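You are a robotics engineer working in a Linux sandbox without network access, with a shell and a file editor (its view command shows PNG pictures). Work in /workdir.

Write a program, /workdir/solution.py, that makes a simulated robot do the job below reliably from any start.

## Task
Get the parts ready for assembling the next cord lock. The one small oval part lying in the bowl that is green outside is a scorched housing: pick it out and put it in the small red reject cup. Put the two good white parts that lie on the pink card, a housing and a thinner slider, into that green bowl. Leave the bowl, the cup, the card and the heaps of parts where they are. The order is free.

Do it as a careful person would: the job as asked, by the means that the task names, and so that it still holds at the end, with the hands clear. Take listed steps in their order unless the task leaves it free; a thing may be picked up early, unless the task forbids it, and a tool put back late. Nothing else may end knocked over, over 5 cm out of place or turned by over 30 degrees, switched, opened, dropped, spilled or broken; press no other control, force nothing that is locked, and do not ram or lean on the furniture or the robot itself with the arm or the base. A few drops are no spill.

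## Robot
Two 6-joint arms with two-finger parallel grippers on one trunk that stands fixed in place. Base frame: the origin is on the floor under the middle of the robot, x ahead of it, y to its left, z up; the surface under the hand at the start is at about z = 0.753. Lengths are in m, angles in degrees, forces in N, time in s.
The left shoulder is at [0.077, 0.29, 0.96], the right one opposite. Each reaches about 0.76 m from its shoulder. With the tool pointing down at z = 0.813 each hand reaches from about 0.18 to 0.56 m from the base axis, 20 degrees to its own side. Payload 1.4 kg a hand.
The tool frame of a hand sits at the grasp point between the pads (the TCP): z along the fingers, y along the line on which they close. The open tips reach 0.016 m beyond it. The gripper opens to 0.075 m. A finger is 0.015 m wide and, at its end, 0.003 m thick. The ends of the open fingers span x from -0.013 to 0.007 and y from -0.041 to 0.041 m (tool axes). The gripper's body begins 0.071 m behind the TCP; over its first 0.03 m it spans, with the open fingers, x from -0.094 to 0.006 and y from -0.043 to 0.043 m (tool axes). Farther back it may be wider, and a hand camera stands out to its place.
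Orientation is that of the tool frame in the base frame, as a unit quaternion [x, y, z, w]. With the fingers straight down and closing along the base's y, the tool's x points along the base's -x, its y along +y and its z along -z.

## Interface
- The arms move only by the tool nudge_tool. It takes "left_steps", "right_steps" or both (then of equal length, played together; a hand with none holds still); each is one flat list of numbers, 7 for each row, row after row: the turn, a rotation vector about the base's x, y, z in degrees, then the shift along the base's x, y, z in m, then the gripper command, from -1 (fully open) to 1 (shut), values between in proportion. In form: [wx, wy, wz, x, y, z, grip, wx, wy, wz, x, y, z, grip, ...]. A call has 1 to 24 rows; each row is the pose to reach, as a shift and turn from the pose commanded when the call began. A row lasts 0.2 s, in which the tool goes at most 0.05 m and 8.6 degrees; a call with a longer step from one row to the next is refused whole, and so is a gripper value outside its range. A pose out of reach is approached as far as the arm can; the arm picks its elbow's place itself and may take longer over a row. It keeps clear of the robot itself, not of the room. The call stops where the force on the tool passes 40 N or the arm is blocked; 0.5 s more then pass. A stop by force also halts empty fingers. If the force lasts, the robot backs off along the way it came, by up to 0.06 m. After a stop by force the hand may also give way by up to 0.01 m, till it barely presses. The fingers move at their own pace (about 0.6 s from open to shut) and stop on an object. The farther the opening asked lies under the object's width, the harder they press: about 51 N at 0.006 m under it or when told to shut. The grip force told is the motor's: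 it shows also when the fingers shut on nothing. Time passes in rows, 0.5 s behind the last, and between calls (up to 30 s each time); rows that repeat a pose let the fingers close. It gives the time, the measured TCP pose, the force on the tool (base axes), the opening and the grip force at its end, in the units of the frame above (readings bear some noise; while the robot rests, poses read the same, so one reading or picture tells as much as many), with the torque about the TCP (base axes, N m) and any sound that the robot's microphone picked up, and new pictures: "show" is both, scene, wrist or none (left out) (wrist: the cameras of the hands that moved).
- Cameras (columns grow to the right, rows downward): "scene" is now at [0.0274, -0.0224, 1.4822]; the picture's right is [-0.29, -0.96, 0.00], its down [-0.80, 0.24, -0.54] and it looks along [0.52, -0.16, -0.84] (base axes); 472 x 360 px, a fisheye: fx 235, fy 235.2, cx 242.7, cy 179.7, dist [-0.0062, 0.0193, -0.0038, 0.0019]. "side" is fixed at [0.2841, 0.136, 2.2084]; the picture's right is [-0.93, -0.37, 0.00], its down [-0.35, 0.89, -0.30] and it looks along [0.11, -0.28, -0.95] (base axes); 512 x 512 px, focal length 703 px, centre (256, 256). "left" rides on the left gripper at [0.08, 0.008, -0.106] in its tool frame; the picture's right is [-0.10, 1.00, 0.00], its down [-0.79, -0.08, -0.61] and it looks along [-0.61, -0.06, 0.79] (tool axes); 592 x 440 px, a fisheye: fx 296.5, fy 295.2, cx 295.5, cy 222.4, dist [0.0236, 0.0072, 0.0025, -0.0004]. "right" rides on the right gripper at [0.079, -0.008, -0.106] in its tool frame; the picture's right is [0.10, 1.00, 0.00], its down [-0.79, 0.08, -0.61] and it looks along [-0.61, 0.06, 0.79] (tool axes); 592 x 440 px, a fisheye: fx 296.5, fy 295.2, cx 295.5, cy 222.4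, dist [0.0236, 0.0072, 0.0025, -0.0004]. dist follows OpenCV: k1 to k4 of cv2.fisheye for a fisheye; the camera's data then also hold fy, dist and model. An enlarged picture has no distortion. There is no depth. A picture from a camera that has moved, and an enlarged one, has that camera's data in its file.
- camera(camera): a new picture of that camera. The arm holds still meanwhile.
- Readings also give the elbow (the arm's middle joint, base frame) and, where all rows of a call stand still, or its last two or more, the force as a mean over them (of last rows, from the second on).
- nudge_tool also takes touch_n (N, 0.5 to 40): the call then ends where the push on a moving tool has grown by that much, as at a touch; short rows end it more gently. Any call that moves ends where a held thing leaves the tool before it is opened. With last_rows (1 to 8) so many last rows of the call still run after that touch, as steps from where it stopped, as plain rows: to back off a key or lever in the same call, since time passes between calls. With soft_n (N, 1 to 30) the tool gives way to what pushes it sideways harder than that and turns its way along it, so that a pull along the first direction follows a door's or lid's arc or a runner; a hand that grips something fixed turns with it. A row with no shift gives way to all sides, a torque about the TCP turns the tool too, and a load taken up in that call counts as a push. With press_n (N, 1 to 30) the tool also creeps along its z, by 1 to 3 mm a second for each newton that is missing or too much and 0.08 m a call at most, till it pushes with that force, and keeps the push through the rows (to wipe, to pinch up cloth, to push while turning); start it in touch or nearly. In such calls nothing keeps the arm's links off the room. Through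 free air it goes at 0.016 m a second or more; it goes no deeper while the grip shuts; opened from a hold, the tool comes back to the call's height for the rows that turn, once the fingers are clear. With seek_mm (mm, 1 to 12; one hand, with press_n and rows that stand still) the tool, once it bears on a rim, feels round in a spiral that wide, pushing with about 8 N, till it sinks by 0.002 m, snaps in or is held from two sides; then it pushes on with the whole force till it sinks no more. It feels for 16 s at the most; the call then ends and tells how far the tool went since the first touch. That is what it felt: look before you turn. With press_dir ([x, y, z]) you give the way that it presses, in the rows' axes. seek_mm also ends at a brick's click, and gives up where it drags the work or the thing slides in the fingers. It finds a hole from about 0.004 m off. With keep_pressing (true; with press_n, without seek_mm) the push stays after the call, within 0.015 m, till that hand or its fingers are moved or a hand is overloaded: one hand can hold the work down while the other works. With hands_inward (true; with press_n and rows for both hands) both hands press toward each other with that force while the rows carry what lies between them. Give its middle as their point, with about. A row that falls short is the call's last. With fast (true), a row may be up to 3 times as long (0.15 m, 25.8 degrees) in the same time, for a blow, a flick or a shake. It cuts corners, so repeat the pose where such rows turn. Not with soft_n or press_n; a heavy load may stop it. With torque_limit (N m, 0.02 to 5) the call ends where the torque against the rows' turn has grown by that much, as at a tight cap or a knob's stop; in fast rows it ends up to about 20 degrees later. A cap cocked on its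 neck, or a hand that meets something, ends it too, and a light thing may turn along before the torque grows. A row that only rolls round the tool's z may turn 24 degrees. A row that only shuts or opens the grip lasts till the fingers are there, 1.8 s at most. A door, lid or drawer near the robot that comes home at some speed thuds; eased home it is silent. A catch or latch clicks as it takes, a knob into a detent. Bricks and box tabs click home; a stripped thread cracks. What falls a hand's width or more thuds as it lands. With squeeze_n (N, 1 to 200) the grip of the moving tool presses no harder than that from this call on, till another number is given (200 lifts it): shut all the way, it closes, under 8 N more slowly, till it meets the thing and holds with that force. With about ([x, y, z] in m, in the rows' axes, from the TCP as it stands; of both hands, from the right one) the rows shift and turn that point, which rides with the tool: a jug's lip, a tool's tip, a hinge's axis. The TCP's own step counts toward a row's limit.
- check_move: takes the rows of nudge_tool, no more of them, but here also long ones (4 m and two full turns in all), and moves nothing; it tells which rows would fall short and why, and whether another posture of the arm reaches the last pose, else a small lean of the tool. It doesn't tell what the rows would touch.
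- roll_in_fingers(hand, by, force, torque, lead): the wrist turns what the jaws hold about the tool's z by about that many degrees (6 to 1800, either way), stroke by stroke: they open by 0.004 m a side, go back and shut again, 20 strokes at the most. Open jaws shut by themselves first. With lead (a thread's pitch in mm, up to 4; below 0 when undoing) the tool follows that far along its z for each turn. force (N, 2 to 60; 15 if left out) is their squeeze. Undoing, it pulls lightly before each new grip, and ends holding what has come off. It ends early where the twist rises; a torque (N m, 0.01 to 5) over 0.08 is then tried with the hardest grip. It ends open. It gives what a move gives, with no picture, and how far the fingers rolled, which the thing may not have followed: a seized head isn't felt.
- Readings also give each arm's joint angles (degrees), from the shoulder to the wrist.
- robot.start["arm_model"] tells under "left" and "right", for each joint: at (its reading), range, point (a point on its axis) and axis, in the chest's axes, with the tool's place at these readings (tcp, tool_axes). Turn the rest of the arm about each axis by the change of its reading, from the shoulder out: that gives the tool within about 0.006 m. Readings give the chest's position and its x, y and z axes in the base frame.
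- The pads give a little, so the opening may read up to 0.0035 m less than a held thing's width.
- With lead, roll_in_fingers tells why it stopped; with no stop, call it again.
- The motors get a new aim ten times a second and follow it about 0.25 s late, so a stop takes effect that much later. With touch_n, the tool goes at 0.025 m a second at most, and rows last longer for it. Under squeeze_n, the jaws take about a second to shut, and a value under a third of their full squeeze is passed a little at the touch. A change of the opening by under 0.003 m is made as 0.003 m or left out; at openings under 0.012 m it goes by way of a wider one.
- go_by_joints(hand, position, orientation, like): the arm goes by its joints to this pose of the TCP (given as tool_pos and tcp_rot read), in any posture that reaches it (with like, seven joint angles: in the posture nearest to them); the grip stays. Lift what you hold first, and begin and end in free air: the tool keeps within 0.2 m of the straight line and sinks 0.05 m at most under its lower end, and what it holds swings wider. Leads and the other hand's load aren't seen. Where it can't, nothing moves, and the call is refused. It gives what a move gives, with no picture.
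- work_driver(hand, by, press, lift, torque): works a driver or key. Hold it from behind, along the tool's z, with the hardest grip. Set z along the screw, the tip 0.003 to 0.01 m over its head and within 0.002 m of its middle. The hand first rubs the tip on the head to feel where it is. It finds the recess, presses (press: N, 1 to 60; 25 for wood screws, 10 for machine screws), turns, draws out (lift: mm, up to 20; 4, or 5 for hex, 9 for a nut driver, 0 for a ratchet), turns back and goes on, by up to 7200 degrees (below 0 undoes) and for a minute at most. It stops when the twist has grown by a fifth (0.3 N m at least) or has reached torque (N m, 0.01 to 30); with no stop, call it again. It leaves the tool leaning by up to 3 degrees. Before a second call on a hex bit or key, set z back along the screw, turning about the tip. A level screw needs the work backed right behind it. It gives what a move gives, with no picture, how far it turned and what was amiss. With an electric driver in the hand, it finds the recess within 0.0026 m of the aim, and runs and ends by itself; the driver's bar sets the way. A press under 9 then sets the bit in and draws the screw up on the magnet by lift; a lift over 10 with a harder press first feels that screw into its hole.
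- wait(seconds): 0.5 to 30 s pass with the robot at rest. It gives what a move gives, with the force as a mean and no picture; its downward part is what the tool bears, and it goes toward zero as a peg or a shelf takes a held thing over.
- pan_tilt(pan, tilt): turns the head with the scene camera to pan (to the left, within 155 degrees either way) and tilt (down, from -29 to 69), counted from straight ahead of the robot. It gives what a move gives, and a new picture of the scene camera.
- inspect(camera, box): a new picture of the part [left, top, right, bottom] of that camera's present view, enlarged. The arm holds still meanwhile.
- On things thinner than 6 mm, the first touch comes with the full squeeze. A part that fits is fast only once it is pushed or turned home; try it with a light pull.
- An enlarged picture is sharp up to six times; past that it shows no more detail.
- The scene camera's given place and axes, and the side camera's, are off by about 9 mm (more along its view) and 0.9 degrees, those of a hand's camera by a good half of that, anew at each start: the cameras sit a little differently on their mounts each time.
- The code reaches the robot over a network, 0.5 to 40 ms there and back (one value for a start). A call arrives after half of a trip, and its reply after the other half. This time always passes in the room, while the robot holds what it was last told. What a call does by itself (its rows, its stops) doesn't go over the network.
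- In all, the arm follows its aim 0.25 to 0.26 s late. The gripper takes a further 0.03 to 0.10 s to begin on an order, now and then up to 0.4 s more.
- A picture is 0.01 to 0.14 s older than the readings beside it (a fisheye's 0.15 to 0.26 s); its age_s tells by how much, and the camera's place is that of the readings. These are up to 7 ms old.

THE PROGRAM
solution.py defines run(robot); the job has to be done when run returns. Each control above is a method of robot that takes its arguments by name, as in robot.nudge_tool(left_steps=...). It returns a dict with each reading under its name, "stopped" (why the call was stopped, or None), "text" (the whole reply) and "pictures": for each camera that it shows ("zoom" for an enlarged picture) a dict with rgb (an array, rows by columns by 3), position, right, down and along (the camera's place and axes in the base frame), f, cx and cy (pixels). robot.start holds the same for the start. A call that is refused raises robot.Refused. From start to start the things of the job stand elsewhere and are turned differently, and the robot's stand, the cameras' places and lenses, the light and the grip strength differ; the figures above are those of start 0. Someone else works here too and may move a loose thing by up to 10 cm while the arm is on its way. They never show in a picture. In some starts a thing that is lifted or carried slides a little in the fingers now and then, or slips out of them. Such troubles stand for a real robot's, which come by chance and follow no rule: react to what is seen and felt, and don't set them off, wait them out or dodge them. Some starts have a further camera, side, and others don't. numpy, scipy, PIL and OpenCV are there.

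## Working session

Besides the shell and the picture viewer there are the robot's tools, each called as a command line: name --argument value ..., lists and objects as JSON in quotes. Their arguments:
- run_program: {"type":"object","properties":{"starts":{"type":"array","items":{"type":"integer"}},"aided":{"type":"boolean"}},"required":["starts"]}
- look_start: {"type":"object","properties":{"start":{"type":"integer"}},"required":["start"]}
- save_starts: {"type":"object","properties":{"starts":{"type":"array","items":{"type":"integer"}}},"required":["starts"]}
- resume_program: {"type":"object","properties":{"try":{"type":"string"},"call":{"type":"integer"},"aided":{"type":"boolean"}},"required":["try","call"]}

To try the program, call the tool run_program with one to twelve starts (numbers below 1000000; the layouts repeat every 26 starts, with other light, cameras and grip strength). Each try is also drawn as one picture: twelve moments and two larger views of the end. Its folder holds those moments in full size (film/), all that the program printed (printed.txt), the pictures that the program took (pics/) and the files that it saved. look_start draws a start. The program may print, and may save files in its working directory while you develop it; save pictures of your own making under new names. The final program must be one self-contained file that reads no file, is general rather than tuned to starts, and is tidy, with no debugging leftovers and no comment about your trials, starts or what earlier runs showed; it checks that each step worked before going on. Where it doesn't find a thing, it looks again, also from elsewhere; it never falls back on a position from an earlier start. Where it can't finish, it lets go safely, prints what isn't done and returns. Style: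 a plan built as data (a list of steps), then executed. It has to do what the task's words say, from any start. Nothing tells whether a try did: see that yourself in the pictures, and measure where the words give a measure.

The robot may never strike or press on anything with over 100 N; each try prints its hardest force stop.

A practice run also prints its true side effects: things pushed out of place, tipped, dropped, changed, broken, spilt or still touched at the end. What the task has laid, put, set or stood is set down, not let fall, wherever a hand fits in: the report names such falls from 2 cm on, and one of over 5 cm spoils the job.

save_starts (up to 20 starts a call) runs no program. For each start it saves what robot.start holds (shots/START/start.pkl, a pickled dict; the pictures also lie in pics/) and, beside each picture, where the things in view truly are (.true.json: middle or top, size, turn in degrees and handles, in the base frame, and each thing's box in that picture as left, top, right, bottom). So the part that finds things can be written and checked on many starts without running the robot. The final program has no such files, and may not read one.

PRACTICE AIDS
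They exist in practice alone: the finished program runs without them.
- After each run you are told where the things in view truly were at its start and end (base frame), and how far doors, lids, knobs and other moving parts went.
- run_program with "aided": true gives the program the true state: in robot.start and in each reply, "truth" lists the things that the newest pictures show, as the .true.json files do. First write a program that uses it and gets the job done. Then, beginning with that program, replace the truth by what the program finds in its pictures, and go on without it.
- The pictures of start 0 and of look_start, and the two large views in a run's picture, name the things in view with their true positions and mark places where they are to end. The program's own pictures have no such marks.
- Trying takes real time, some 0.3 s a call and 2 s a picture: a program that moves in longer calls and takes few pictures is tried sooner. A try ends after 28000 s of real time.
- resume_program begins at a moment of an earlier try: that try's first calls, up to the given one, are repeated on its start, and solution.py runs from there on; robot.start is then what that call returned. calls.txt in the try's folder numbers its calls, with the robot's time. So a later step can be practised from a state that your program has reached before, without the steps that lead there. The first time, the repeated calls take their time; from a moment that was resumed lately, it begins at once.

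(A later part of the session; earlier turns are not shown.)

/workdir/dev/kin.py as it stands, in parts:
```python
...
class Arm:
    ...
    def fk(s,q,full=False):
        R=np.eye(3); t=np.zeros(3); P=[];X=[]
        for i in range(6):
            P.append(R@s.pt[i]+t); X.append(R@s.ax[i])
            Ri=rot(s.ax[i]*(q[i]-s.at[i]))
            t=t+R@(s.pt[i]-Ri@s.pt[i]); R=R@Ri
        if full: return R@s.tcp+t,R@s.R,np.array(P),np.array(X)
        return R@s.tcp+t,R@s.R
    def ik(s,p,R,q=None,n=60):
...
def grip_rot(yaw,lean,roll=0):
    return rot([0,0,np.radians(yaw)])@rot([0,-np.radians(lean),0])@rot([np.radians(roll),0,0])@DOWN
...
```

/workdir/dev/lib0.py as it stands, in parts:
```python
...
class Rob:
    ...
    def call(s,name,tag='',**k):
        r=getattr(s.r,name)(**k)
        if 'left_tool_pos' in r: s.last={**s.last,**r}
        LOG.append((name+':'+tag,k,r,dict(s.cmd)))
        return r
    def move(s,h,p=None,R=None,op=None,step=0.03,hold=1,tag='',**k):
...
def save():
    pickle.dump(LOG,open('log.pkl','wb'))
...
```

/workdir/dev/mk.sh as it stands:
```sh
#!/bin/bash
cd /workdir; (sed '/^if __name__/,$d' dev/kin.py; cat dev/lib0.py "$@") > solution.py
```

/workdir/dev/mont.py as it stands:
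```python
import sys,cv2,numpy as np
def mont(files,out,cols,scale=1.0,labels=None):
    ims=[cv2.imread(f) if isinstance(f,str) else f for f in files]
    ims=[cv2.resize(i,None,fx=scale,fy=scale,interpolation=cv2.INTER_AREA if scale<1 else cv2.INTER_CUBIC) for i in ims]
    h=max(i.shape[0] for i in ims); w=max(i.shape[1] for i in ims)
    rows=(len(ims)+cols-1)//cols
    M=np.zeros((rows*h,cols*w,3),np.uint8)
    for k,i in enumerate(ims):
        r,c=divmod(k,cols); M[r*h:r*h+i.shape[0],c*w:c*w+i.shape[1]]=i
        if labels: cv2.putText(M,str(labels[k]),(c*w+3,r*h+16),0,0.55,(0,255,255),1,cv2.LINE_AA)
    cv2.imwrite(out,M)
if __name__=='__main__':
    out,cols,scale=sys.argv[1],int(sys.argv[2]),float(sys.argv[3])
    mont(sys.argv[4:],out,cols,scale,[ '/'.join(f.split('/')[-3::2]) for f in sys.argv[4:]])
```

View /workdir/dev/m1.png

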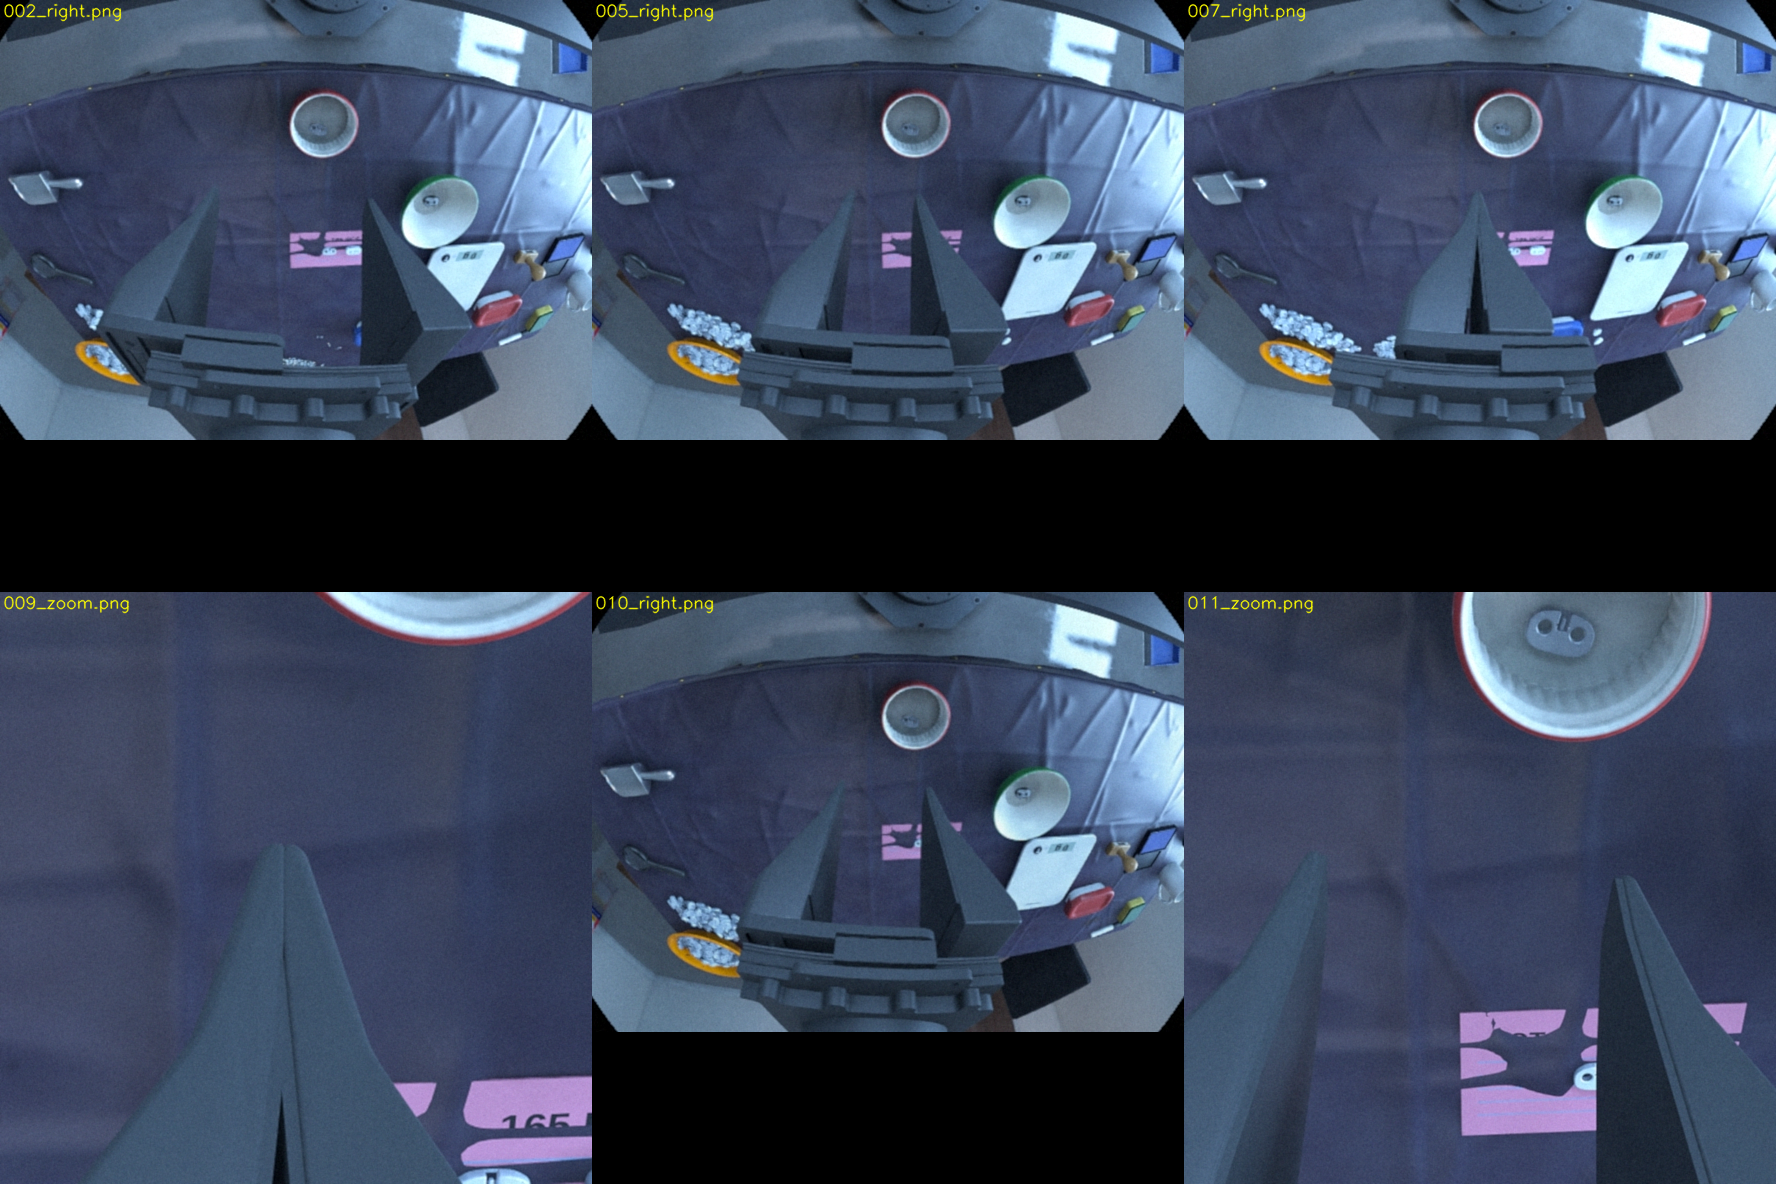

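View /workdir/dev/m2.png

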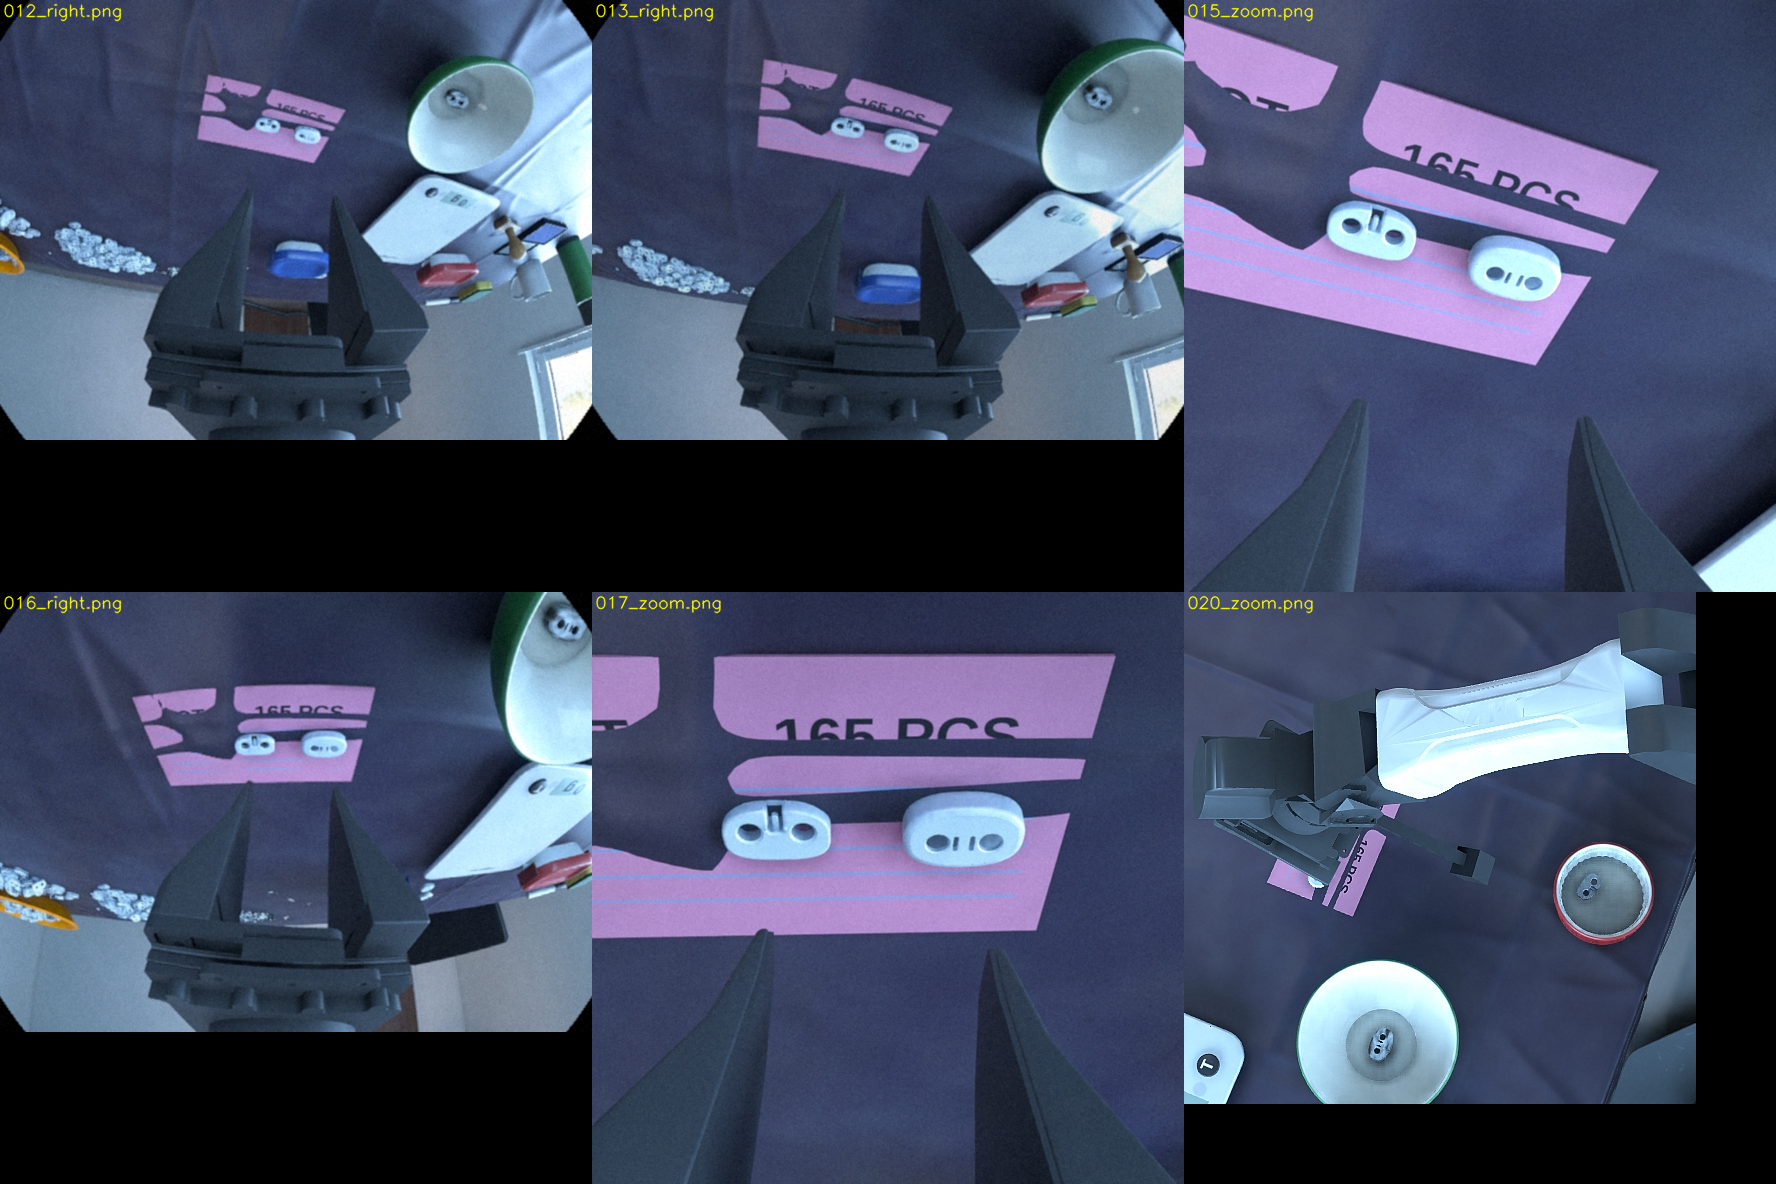

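View /workdir/dev/m3.png

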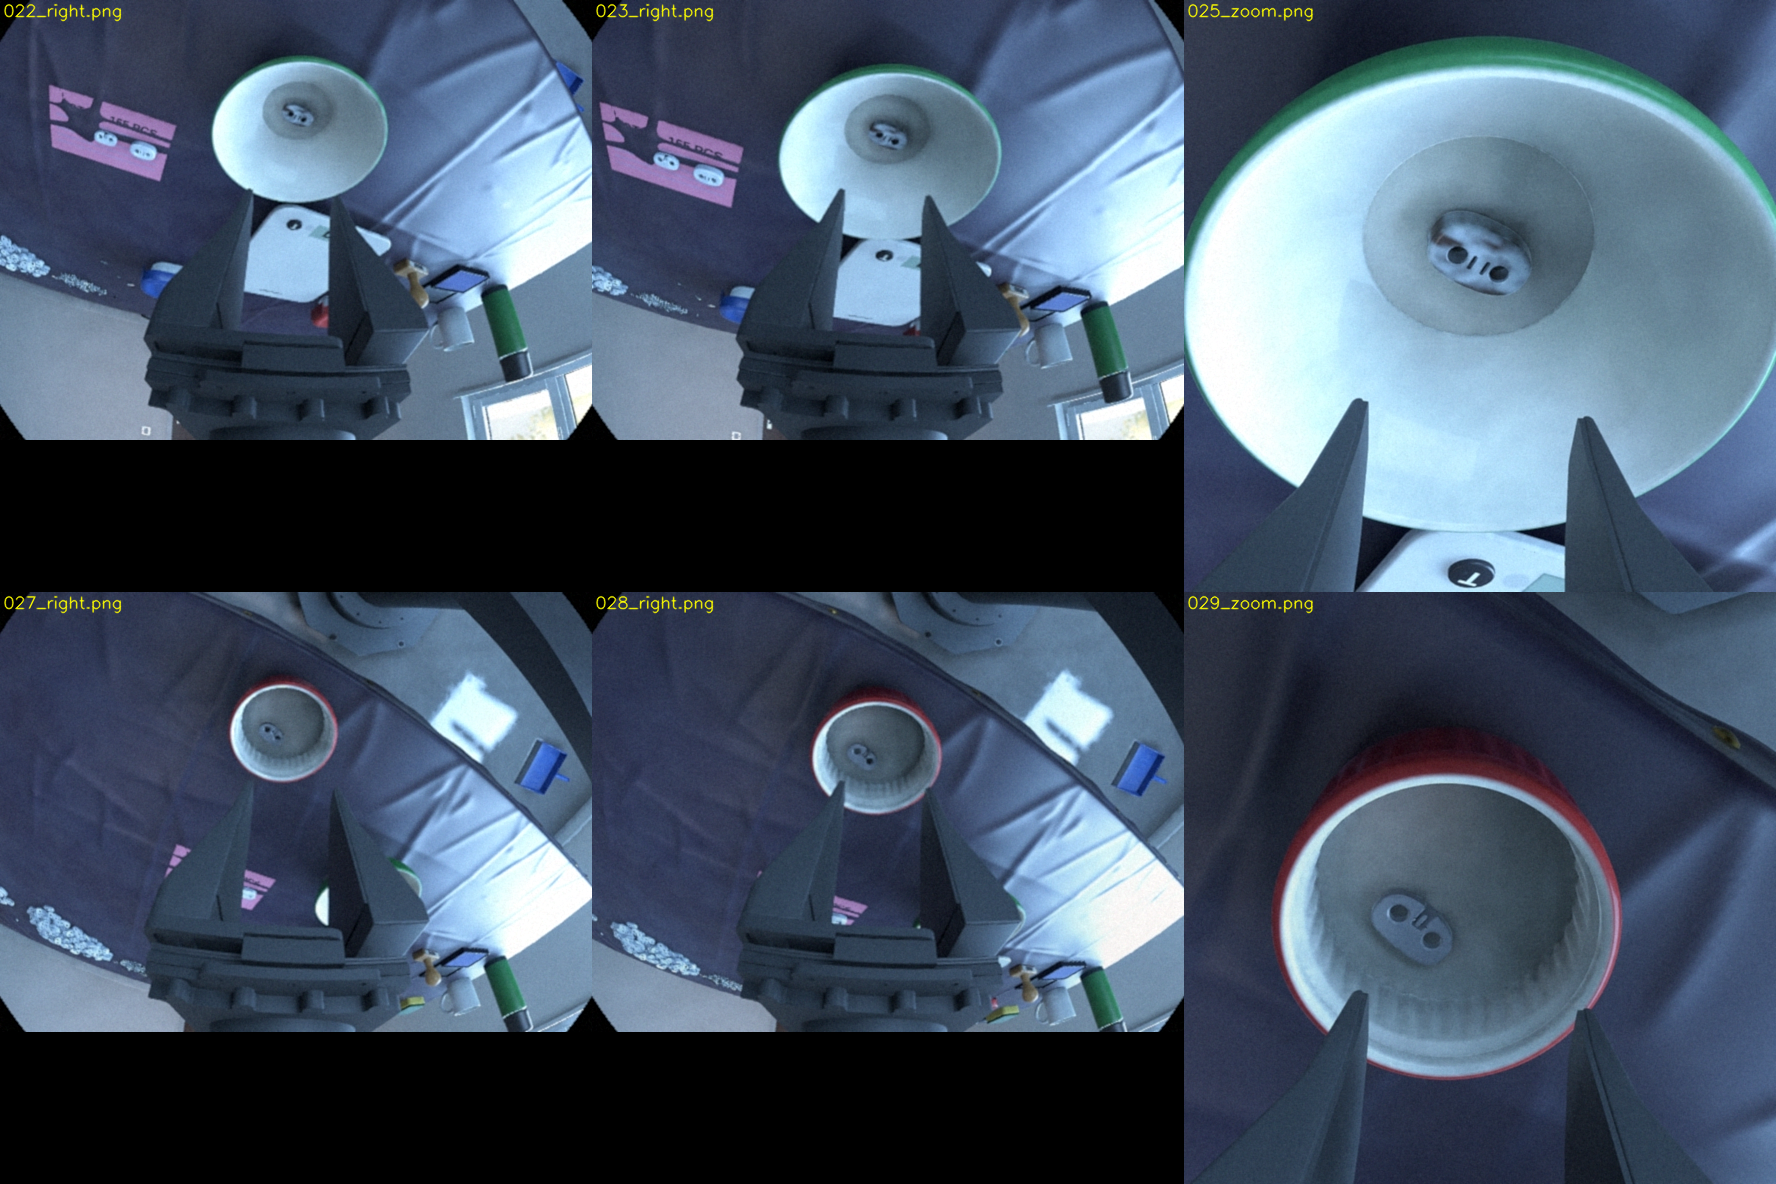

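```bash
cd /workdir; cat > dev/cam.py <<'E'
import numpy as np, cv2
class Cam:
    def __init__(s,p):
        s.rgb=p.get('rgb'); s.c=np.array(p['position'],float)
        R=np.array([p['right'],p['down'],p['along']],float).T
        u,_,v=np.linalg.svd(R); s.R=u@v
        s.fx=p['f']; s.fy=p.get('fy',p['f']); s.cx=p['cx']; s.cy=p['cy']
        s.k=np.array(p['dist']) if p.get('model')=='fisheye' else None
    def proj_local(s,X):
        X=np.atleast_2d(X)
        if s.k is None: xy=X[:,:2]/X[:,2:]
        else:
            r=np.hypot(X[:,0],X[:,1])+1e-12; t=np.arctan2(r,X[:,2]); k=s.k
            td=t*(1+k[0]*t**2+k[1]*t**4+k[2]*t**6+k[3]*t**8)
            xy=X[:,:2]*(td/r)[:,None]
        return xy*[s.fx,s.fy]+[s.cx,s.cy]
    def proj(s,P): return s.proj_local((np.atleast_2d(P)-s.c)@s.R)
    def rays_local(s,uv):
        xy=(np.atleast_2d(uv)-[s.cx,s.cy])/[s.fx,s.fy]
        if s.k is None:
            d=np.c_[xy,np.ones(len(xy))]; return d/np.linalg.norm(d,axis=1)[:,None]
        td=np.linalg.norm(xy,axis=1)+1e-12; t=td.copy(); k=s.k
        for _ in range(8): t=td/(1+k[0]*t**2+k[1]*t**4+k[2]*t**6+k[3]*t**8)
        return np.c_[xy*(np.sin(t)/td)[:,None],np.cos(t)]
    def rays(s,uv): return s.rays_local(uv)@s.R.T
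    def onz(s,uv,z):
        d=s.rays(uv); return s.c+d*((z-s.c[2])/d[:,2])[:,None]
def circle(c,r,z,n=90):
    a=np.linspace(0,2*np.pi,n,endpoint=False); return np.c_[c[0]+r*np.cos(a),c[1]+r*np.sin(a),np.full(n,z)]
def oval(c,yaw,a,b,z,n=40,e=2.6):
    t=np.linspace(0,2*np.pi,n,endpoint=False); x=a*np.sign(np.cos(t))*np.abs(np.cos(t))**(2/e); y=b*np.sign(np.sin(t))*np.abs(np.sin(t))**(2/e)
    C,S=np.cos(np.radians(yaw)),np.sin(np.radians(yaw))
    return np.c_[c[0]+C*x-S*y,c[1]+S*x+C*y,np.full(n,z)]
def draw(im,uv,col):
    cv2.polylines(im,[np.round(np.clip(uv,-5000,5000)*16).astype(np.int32)],True,col,1,cv2.LINE_AA,4)
E
cat > dev/ov.py <<'E'
import sys,pickle; sys.path.insert(0,'dev')
from cam import *; from mont import mont; from kin import *
L=pickle.load(open(sys.argv[1]+'/log.pkl','rb'))
T=L[0][2]['truth']
ims=[];lab=[]
for i,(n,k,r,cmd) in enumerate(L):
    for cn,p in r.get('pictures',{}).items():
        if i not in map(int,sys.argv[2:]): continue
        c=Cam(p); im=cv2.cvtColor(p['rgb'],cv2.COLOR_RGB2BGR).copy()
        for t in T:
            if 'bowl' in t['name'] or 'cup' in t['name']: draw(im,c.proj(circle(t['centre'],t['size'][0]/2,t['foot_top_z'][1])),(0,255,255))
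            elif t['centre'][1]>-0.4: draw(im,c.proj(oval(t['centre'],t['yaw'],t['size'][0]/2,t['size'][1]/2,t['foot_top_z'][1])),(0,255,255))
        if 'right_tool_pos' in r: last=r
        P=np.array(last['right_tool_pos']); R=Rot.from_quat(last['right_tcp_rot']).as_matrix(); o=last['right_opening']/2
        for sg in(-1,1):
            draw(im,c.proj(np.array([[-.013,sg*o,0.016],[.007,sg*o,0.016],[.007,sg*o,-0.0],[-.013,sg*o,-0.0]])@R.T+P),(0,0,255))
        ims.append(im); lab.append(f'{i} {n}')
    if 'right_tool_pos' in r: last=r
mont(ims,'dev/m1.png',3,1,lab)
E
python3 dev/ov.py runs/003_start0 2 10 12 14 21 25
```

```text
(no output)
```

View /workdir/dev/m1.png

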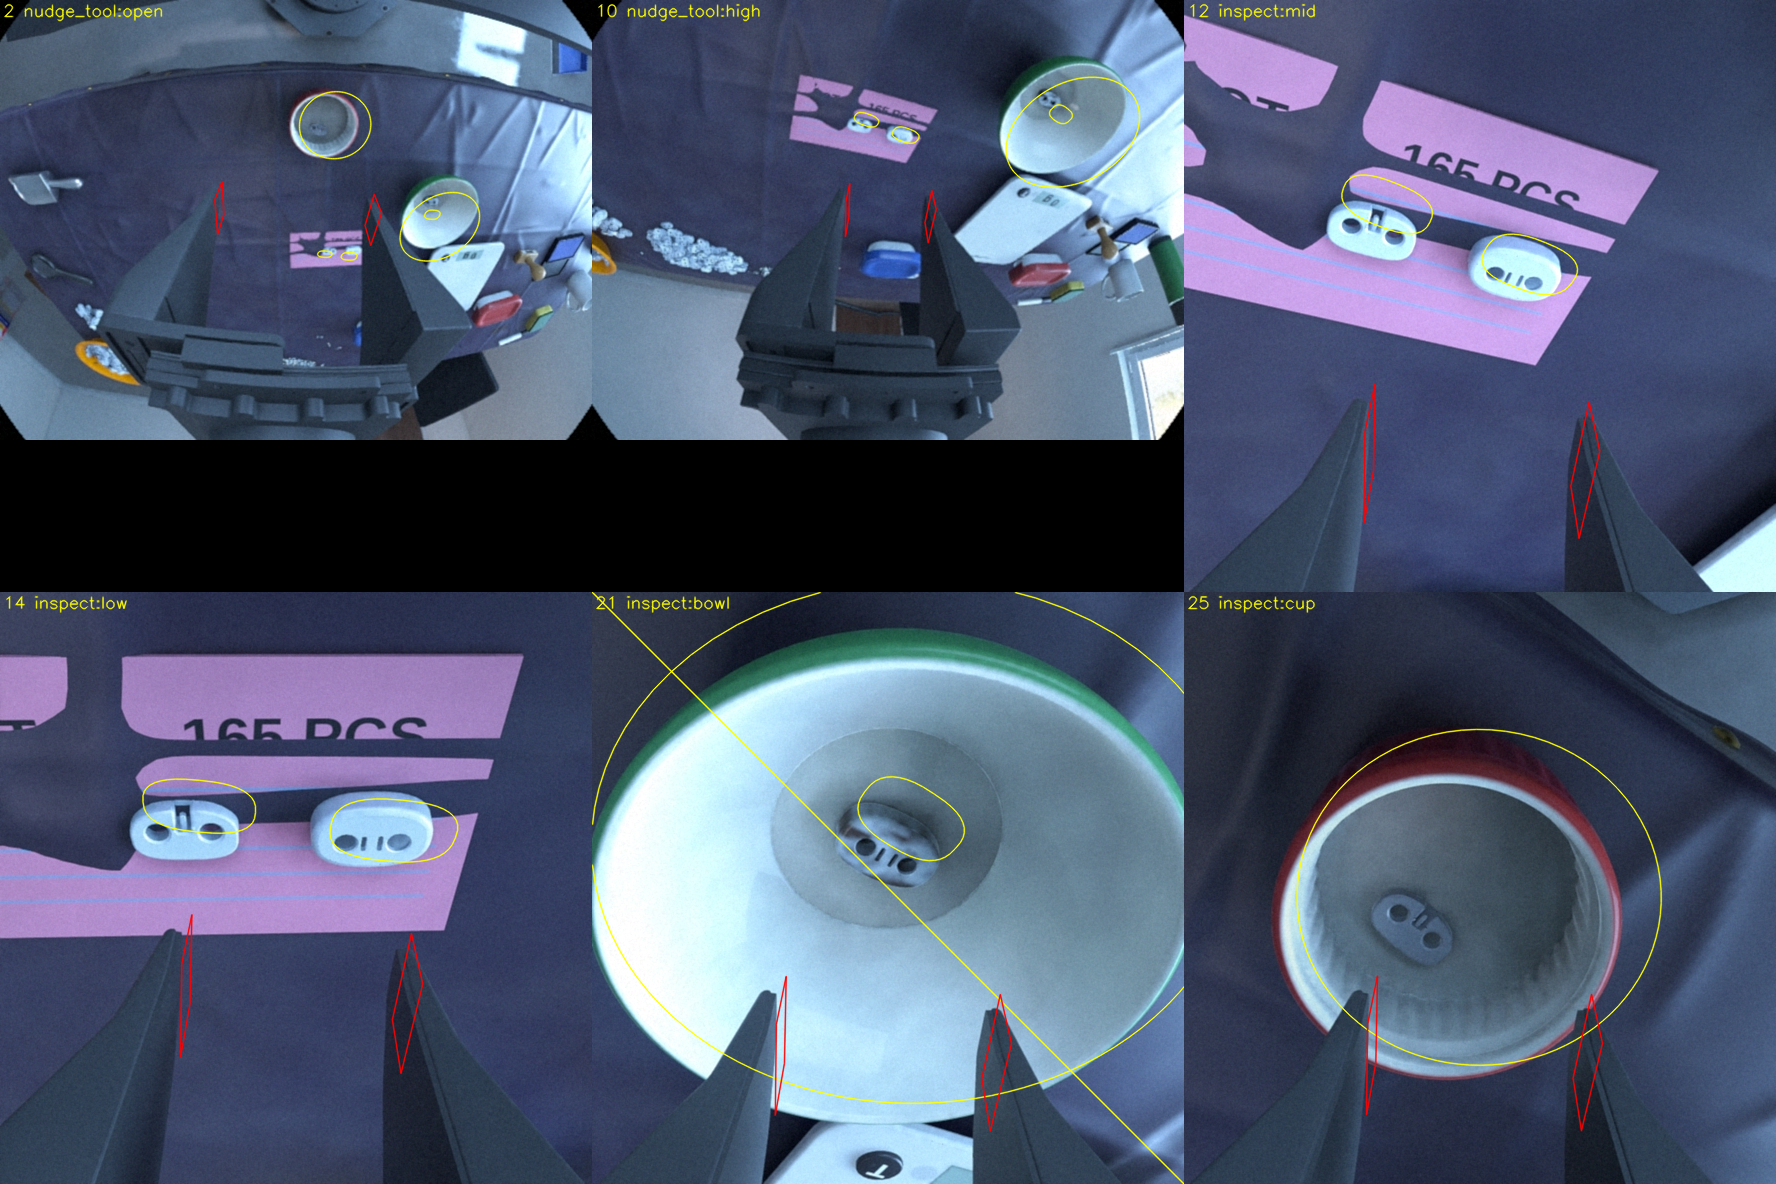

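```bash
cd /workdir; cat > dev/jerr.py <<'E'
import sys,pickle; sys.path.insert(0,'dev')
from kin import *
np.set_printoptions(precision=2,suppress=True,linewidth=200)
L=pickle.load(open(sys.argv[1]+'/log.pkl','rb'))
h=sys.argv[2] if len(sys.argv)>2 else 'right'
a=Arm(L[0][2],h); qp=a.at
for i,(n,k,r,cmd) in enumerate(L):
    if not n.startswith('nudge') or h+'_steps' not in k: continue
    qm=np.radians(r[h+'_joint angles'])[J]
    P=np.array(r[h+'_tool_pos']); R=Rot.from_quat(r[h+'_tcp_rot']).as_matrix()
    p,RR=a.fk(qm)
    q1=a.ik(P,R,qm); qc=a.ik(*cmd[h],qm)
    if q1 is None or qc is None: print(i,n,'noik'); continue
    print(i,n[11:].ljust(8),'fkerr',(p-P)*1000,'dq',np.degrees(q1-qp),'cmd-meas',np.degrees(qc-q1),'F',r[h+'_contact_force'])
    qp=q1
E
python3 dev/jerr.py runs/003_start0; python3 - <<'E'
import pickle
L=pickle.load(open('/workdir/runs/003_start0/log.pkl','rb'))
print(L[11][2]['text']); print([k for k in L[11][2]]); print(L[11][2]['truth'][:6]); print(L[12][2].keys(), L[12][2]['truth'])
E
```

```text
2 open     fkerr [ 0.27  0.32 -0.03] dq [-0.01 -0.02 -0.01  0.02  0.04  0.05] cmd-meas [ 0.03  0.02 -0.02  0.   -0.   -0.08] F [-0.4, 0.3, 0.0]
3 open     fkerr [ 0.03 -0.15 -0.4 ] dq [-0.03  0.01 -0.01  0.   -0.   -0.03] cmd-meas [ 0.06  0.01 -0.01  0.   -0.   -0.06] F [-0.2, -0.8, 0.6]
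4 open     fkerr [ 0.03 -0.05 -0.4 ] dq [-0.02 -0.01  0.01 -0.    0.   -0.02] cmd-meas [ 0.08  0.02 -0.02  0.   -0.   -0.04] F [-0.4, 0.3, -0.8]
5 open     fkerr [ 0.03 -0.05 -0.4 ] dq [0. 0. 0. 0. 0. 0.] cmd-meas [ 0.08  0.02 -0.02  0.   -0.   -0.04] F [0.4, 0.1, 0.5]
6 open     fkerr [ 0.03 -0.05 -0.4 ] dq [0. 0. 0. 0. 0. 0.] cmd-meas [ 0.08  0.02 -0.02  0.   -0.   -0.04] F [-0.3, -0.1, 0.1]
8 open     fkerr [ 0.03 -0.05 -0.4 ] dq [0. 0. 0. 0. 0. 0.] cmd-meas [ 0.08  0.02 -0.02  0.   -0.   -0.04] F [0.4, 0.3, -0.7]
10 high     fkerr [-0.13  0.12  0.13] dq [  1.02  27.2  -15.92 -30.89   2.54 -18.65] cmd-meas [ 0.03  0.72 -0.43 -0.53 -0.06 -0.67] F [-5.9, -2.5, -1.2]
11 mid      fkerr [ 0.12  0.37 -0.24] dq [-0.08 13.89 -9.71 -4.3  -0.02 -0.19] cmd-meas [ 0.15  0.67 -0.24 -0.55 -0.04 -0.45] F [-3.9, -0.9, 1.0]
13 low      fkerr [ 0.25 -0.02 -0.02] dq [-0.17  8.21 -5.85 -0.95  6.   18.06] cmd-meas [-0.1   0.83 -0.62  0.02  0.4   0.08] F [-9.6, -5.2, 1.2]
18 up       fkerr [-0.05  0.94  0.48] dq [ 0.91 -9.83  1.56  9.24  0.43  1.14] cmd-meas [ 0.56 -0.88  0.22  0.13  0.45  0.45] F [-0.1, -1.8, 0.0]
19 bowl     fkerr [0.31 0.01 0.08] dq [ 16.21   4.66 -11.01   8.72  -5.23 -12.25] cmd-meas [ 0.34  0.61 -0.09 -0.11  0.07 -0.33] F [-5.9, -6.7, -3.1]
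20 bowl     fkerr [ 0.43  0.24 -0.  ] dq [ 0.01  5.83  0.22 -5.84  0.15 -0.01] cmd-meas [ 0.38  0.68  0.22 -0.69 -0.07 -0.27] F [-2.8, -2.2, 2.2]
22 up       fkerr [-0.01  0.03 -0.46] dq [ 0.07 -4.34 -0.12  5.91  0.01 -0.08] cmd-meas [ 0.26 -0.9  -0.16 -0.18 -0.09 -0.24] F [0.7, 0.2, -1.6]
23 cup      fkerr [0.06 0.07 0.03] dq [ -8.42 -29.98  48.3   -4.72  -3.24  -8.13] cmd-meas [-0.34 -0.92  0.69 -0.   -0.28 -0.69] F [2.0, 2.8, -0.6]
24 cup      fkerr [0.44 0.53 0.55] dq [  0.     3.21   6.03 -10.07   0.06  -0.  ] cmd-meas [-0.35  0.54  0.49 -0.42 -0.35 -0.69] F [-0.2, 0.9, 1.4]
time_s: 16.7
left_tool_pos: [0.2994, 0.3488, 0.9984]
left_tcp_rot: [-0.002, 1.0, 0.003, -0.001]
left_contact_force: [-0.5, -0.7, -1.5]
left_ft_torque: [0.09, -0.02, 0.04]
left_opening: 0.075
left_gripper_force: 0.0
left_joint angles: [-9.6, 3.5, 0.0, 96.8, 79.7, 90.4, -9.4]
left_elbow: [0.0961, 0.3061, 1.2238]
right_tool_pos: [0.5085, -0.0819, 0.844]
right_tcp_rot: [-0.166, 0.971, 0.03, 0.17]
right_contact_force: [-3.9, -0.9, 1.0]
right_ft_torque: [-0.1, 0.06, -0.09]
right_opening: 0.04
right_gripper_force: 0.0
right_joint angles: [26.1, 46.8, 0.0, 69.8, 43.6, 92.2, 6.4]
right_elbow: [0.2512, -0.207, 1.1412]
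right joints allow a turn about the tool's z of: [110.0, -120.0]
chest position: [0.0001, 0.0002, 0.96]
chest axes: [[1.0, 0.0, 0.0], [0.0, 1.0, 0.0], [0.0, 0.0, 1.0]]
head pan, tilt: [-16.9, 57.2]
['stopped', 'text', 'time_s', 'left_tool_pos', 'left_tcp_rot', 'left_contact_force', 'left_ft_torque', 'left_opening', 'left_gripper_force', 'left_joint angles', 'left_elbow', 'right_tool_pos', 'right_tcp_rot', 'right_contact_force', 'right_ft_torque', 'right_opening', 'right_gripper_force', 'right_joint angles', 'right_elbow', "right joints allow a turn about the tool's z of", 'chest position', 'chest axes', 'head pan, tilt', 'truth', 'pictures']
[{'name': 'scorched cord lock housing', 'centre': [0.43, 0.05, 0.761], 'size': [0.026, 0.017, 0.006], 'yaw': 90.0, 'tilt': 0, 'foot_top_z': [0.758, 0.764]}, {'name': 'reject cup', 'centre': [0.309, -0.125, 0.768], 'size': [0.08, 0.078, 0.036], 'yaw': 66.0, 'tilt': 0, 'foot_top_z': [0.75, 0.786]}, {'name': 'cord lock housing', 'centre': [0.53, -0.06, 0.754], 'size': [0.026, 0.017, 0.006], 'yaw': 90.0, 'tilt': 0, 'foot_top_z': [0.751, 0.758]}, {'name': 'weighing bowl', 'centre': [0.43, 0.05, 0.775], 'size': [0.125, 0.123, 0.05], 'yaw': 90.0, 'tilt': 0, 'foot_top_z': [0.75, 0.8]}, {'name': 'cord lock slider', 'centre': [0.531, -0.1, 0.753], 'size': [0.023, 0.014, 0.004], 'yaw': 90.0, 'tilt': 0, 'foot_top_z': [0.751, 0.755]}, {'name': 'cord lock housing', 'centre': [0.77, -0.613, 0.768], 'size': [0.026, 0.017, 0.006], 'yaw': 10.0, 'tilt': 157, 'foot_top_z': [0.759, 0.777]}]
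dict_keys(['stopped', 'text', '2.58 times; it has an f, cx and cy of its own', 'truth', 'pictures']) [{'name': 'scorched cord lock housing', 'centre': [0.43, 0.05, 0.761], 'size': [0.026, 0.017, 0.006], 'yaw': 90.0, 'tilt': 0, 'foot_top_z': [0.758, 0.764]}, {'name': 'reject cup', 'centre': [0.309, -0.125, 0.768], 'size': [0.08, 0.078, 0.036], 'yaw': 66.0, 'tilt': 0, 'foot_top_z': [0.75, 0.786]}, {'name': 'cord lock housing', 'centre': [0.53, -0.06, 0.754], 'size': [0.026, 0.017, 0.006], 'yaw': 90.0, 'tilt': 0, 'foot_top_z': [0.751, 0.758]}, {'name': 'weighing bowl', 'centre': [0.43, 0.05, 0.775], 'size': [0.125, 0.123, 0.05], 'yaw': 90.0, 'tilt': 0, 'foot_top_z': [0.75, 0.8]}, {'name': 'cord lock slider', 'centre': [0.531, -0.1, 0.753], 'size': [0.023, 0.014, 0.004], 'yaw': 90.0, 'tilt': 0, 'foot_top_z': [0.751, 0.755]}, {'name': 'cord lock housing', 'centre': [0.77, -0.613, 0.768], 'size': [0.026, 0.017, 0.006], 'yaw': 10.0, 'tilt': 157, 'foot_top_z': [0.759, 0.777]}, {'name': 'cord lock housing', 'centre': [0.745, -0.606, 0.766], 'size': [0.026, 0.017, 0.006], 'yaw': -152.0, 'tilt': 180, 'foot_top_z': [0.763, 0.769]}, {'name': 'cord lock housing', 'centre': [0.759, -0.588, 0.769], 'size': [0.026, 0.017, 0.006], 'yaw': 123.0, 'tilt': 32, 'foot_top_z': [0.759, 0.779]}, {'name': 'cord lock housing', 'centre': [0.783, -0.588, 0.767], 'size': [0.026, 0.017, 0.006], 'yaw': 174.0, 'tilt': 24, 'foot_top_z': [0.759, 0.774]}, {'name': 'cord lock housing', 'centre': [0.742, -0.579, 0.765], 'size': [0.026, 0.017, 0.006], 'yaw': 139.0, 'tilt': 154, 'foot_top_z': [0.756, 0.773]}, {'name': 'cord lock housing', 'centre': [0.712, -0.606, 0.759], 'size': [0.026, 0.017, 0.006], 'yaw': -32.0, 'tilt': 154, 'foot_top_z': [0.75, 0.767]}, {'name': 'cord lock housing', 'centre': [0.764, -0.565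, 0.77], 'size': [0.026, 0.017, 0.006], 'yaw': 23.0, 'tilt': 33, 'foot_top_z': [0.762, 0.777]}, {'name': 'cord lock housing', 'centre': [0.752, -0.536, 0.757], 'size': [0.026, 0.017, 0.006], 'yaw': -139.0, 'tilt': 24, 'foot_top_z': [0.748, 0.766]}, {'name': 'cord lock housing', 'centre': [0.742, -0.557, 0.76], 'size': [0.026, 0.017, 0.006], 'yaw': 6.0, 'tilt': 179, 'foot_top_z': [0.756, 0.763]}, {'name': 'cord lock housing', 'centre': [0.725, -0.614, 0.768], 'size': [0.026, 0.017, 0.006], 'yaw': 114.0, 'tilt': 25, 'foot_top_z': [0.759, 0.778]}, {'name': 'cord lock housing', 'centre': [0.759, -0.532, 0.763], 'size': [0.026, 0.017, 0.006], 'yaw': -93.0, 'tilt': 156, 'foot_top_z': [0.755, 0.772]}]
```

```bash
cd /workdir; cat > dev/e2.py <<'E'
def run(robot):
    try: go(robot)
    finally: save()
def go(robot):
    r=Rob(robot)
    r.move('left',[0.36,0.25,0.98],grip_rot(-90,30),op=0.075,tag='l')
    r.move('left',[0.36,0.13,0.93],grip_rot(-90,45),show='wrist',tag='l')
    r.move('right',[0.36,-0.05,0.94],grip_rot(0,0),op=0.0,show='both',tag='r')
    r.call('camera',camera='left')
    for b in ([196,120,396,320],[246,170,346,270]):
        r.call('inspect',camera='left',box=b)
    r.move('right',op=0.04,hold=4,tag='r')
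    r.call('inspect',camera='left',box=[246,170,346,270])
    r.move('right',[0.36,-0.05,0.94],grip_rot(-90,0),op=0.02,tag='r')
    r.call('camera',camera='left')
    r.call('inspect',camera='left',box=[236,160,356,280])
E
dev/mk.sh dev/e2.py
```

```text
(no output)
```

run_program --starts '[0]' --aided true

```text
start 0: the program ran to its end; ended at 12 s after 11 calls; force stops 0; side effects: none; picture: runs/004_start0/film.png
truly, at the start (base frame, m): scorched cord lock housing middle [0.43, 0.05, 0.761], turned 90.0 degrees; reject cup middle [0.309, -0.125, 0.768], turned 66.0 degrees; cord lock housing middle [0.53, -0.06, 0.754], turned 90.0 degrees; weighing bowl middle [0.43, 0.05, 0.775], turned 90.0 degrees; cord lock slider middle [0.531, -0.1, 0.753], turned 90.0 degrees; cord lock housing middle [0.77, -0.613, 0.768], turned 10.0 degrees; cord lock housing middle [0.745, -0.606, 0.766], turned -152.0 degrees; cord lock housing middle [0.759, -0.588, 0.769], turned 123.0 degrees; cord lock housing middle [0.783, -0.588, 0.767], turned 174.0 degrees; cord lock housing middle [0.742, -0.579, 0.765], turned 139.0 degrees; cord lock housing middle [0.712, -0.606, 0.759], turned -32.0 degrees; cord lock housing middle [0.764, -0.565, 0.77], turned 23.0 degrees; cord lock housing middle [0.752, -0.536, 0.757], turned -139.0 degrees; cord lock housing middle [0.742, -0.557, 0.76], turned 6.0 degrees; cord lock housing middle [0.725, -0.614, 0.768], turned 114.0 degrees; cord lock housing middle [0.759, -0.532, 0.763], turned -93.0 degrees
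truly, at the end (base frame, m): scorched cord lock housing middle [0.43, 0.05, 0.761], turned 90.0 degrees; reject cup middle [0.309, -0.125, 0.768], turned 66.0 degrees; cord lock housing middle [0.53, -0.06, 0.754], turned 90.0 degrees; weighing bowl middle [0.43, 0.05, 0.775], turned 90.0 degrees; cord lock slider middle [0.531, -0.1, 0.753], turned 90.0 degrees; cord lock housing middle [0.77, -0.613, 0.768], turned 10.0 degrees; cord lock housing middle [0.745, -0.606, 0.766], turned -152.0 degrees; cord lock housing middle [0.759, -0.588, 0.769], turned 123.0 degrees; cord lock housing middle [0.783, -0.588, 0.767], turned 174.0 degrees; cord lock housing middle [0.742, -0.579, 0.765], turned 139.0 degrees; cord lock housing middle [0.712, -0.606, 0.759], turned -32.0 degrees; cord lock housing middle [0.764, -0.565, 0.77], turned 23.0 degrees; cord lock housing middle [0.752, -0.536, 0.757], turned -139.0 degrees; cord lock housing middle [0.742, -0.557, 0.76], turned 6.0 degrees; cord lock housing middle [0.725, -0.614, 0.768], turned 114.0 degrees; cord lock housing middle [0.759, -0.532, 0.763], turned -93.0 degrees
l t 3.2 cmd [0.36 0.25 0.98] err mm [-2.  -1.3 -1.4] deg [ 0.3  0.1 -0.1] F [-0.3, 0.1, 0.4] op 0.075 0.1 None
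l t 4.9 cmd [0.36 0.13 0.93] err mm [3.7 2.1 2.9] deg [ 0.2 -0.7 -0.2] F [0.7, 1.1, 1.1] op 0.075 0.0 None
r t 6.8 cmd [ 0.36 -0.05  0.94] err mm [ 0.1 -1.4  2.8] deg [ 0.6 -0.2  0.2] F [-2.8, -2.9, -0.6] op 0.0 39.2 None
r t 8.9 cmd [ 0.36 -0.05  0.94] err mm [ 0.1 -1.1  2.7] deg [ 0.7 -0.2 -0.2] F [-2.8, -2.2, -0.2] op 0.04 0.0 None
r t 12.0 cmd [ 0.36 -0.05  0.94] err mm [-0.2 -1.1 -3.4] deg [-0.2  0.5  7.8] F [4.9, 2.8, 0.8] op 0.02 0.2 None
```

```bash
cd /workdir/runs/004_start0/pics; ls; python3 /workdir/dev/mont.py /workdir/dev/m1.png 3 1 $(ls *.png | grep -v ^000 | grep -E 'left|zoom' | tail -6)
```

```text
000_left.json
000_left.png
000_right.json
000_right.png
000_scene.json
000_scene.png
000_side.json
000_side.png
002_left.json
002_left.png
003_right.json
003_right.png
003_scene.json
003_scene.png
004_left.json
004_left.png
005_zoom.json
005_zoom.png
006_zoom.json
006_zoom.png
008_zoom.json
008_zoom.png
011_left.json
011_left.png
012_zoom.json
012_zoom.png
```

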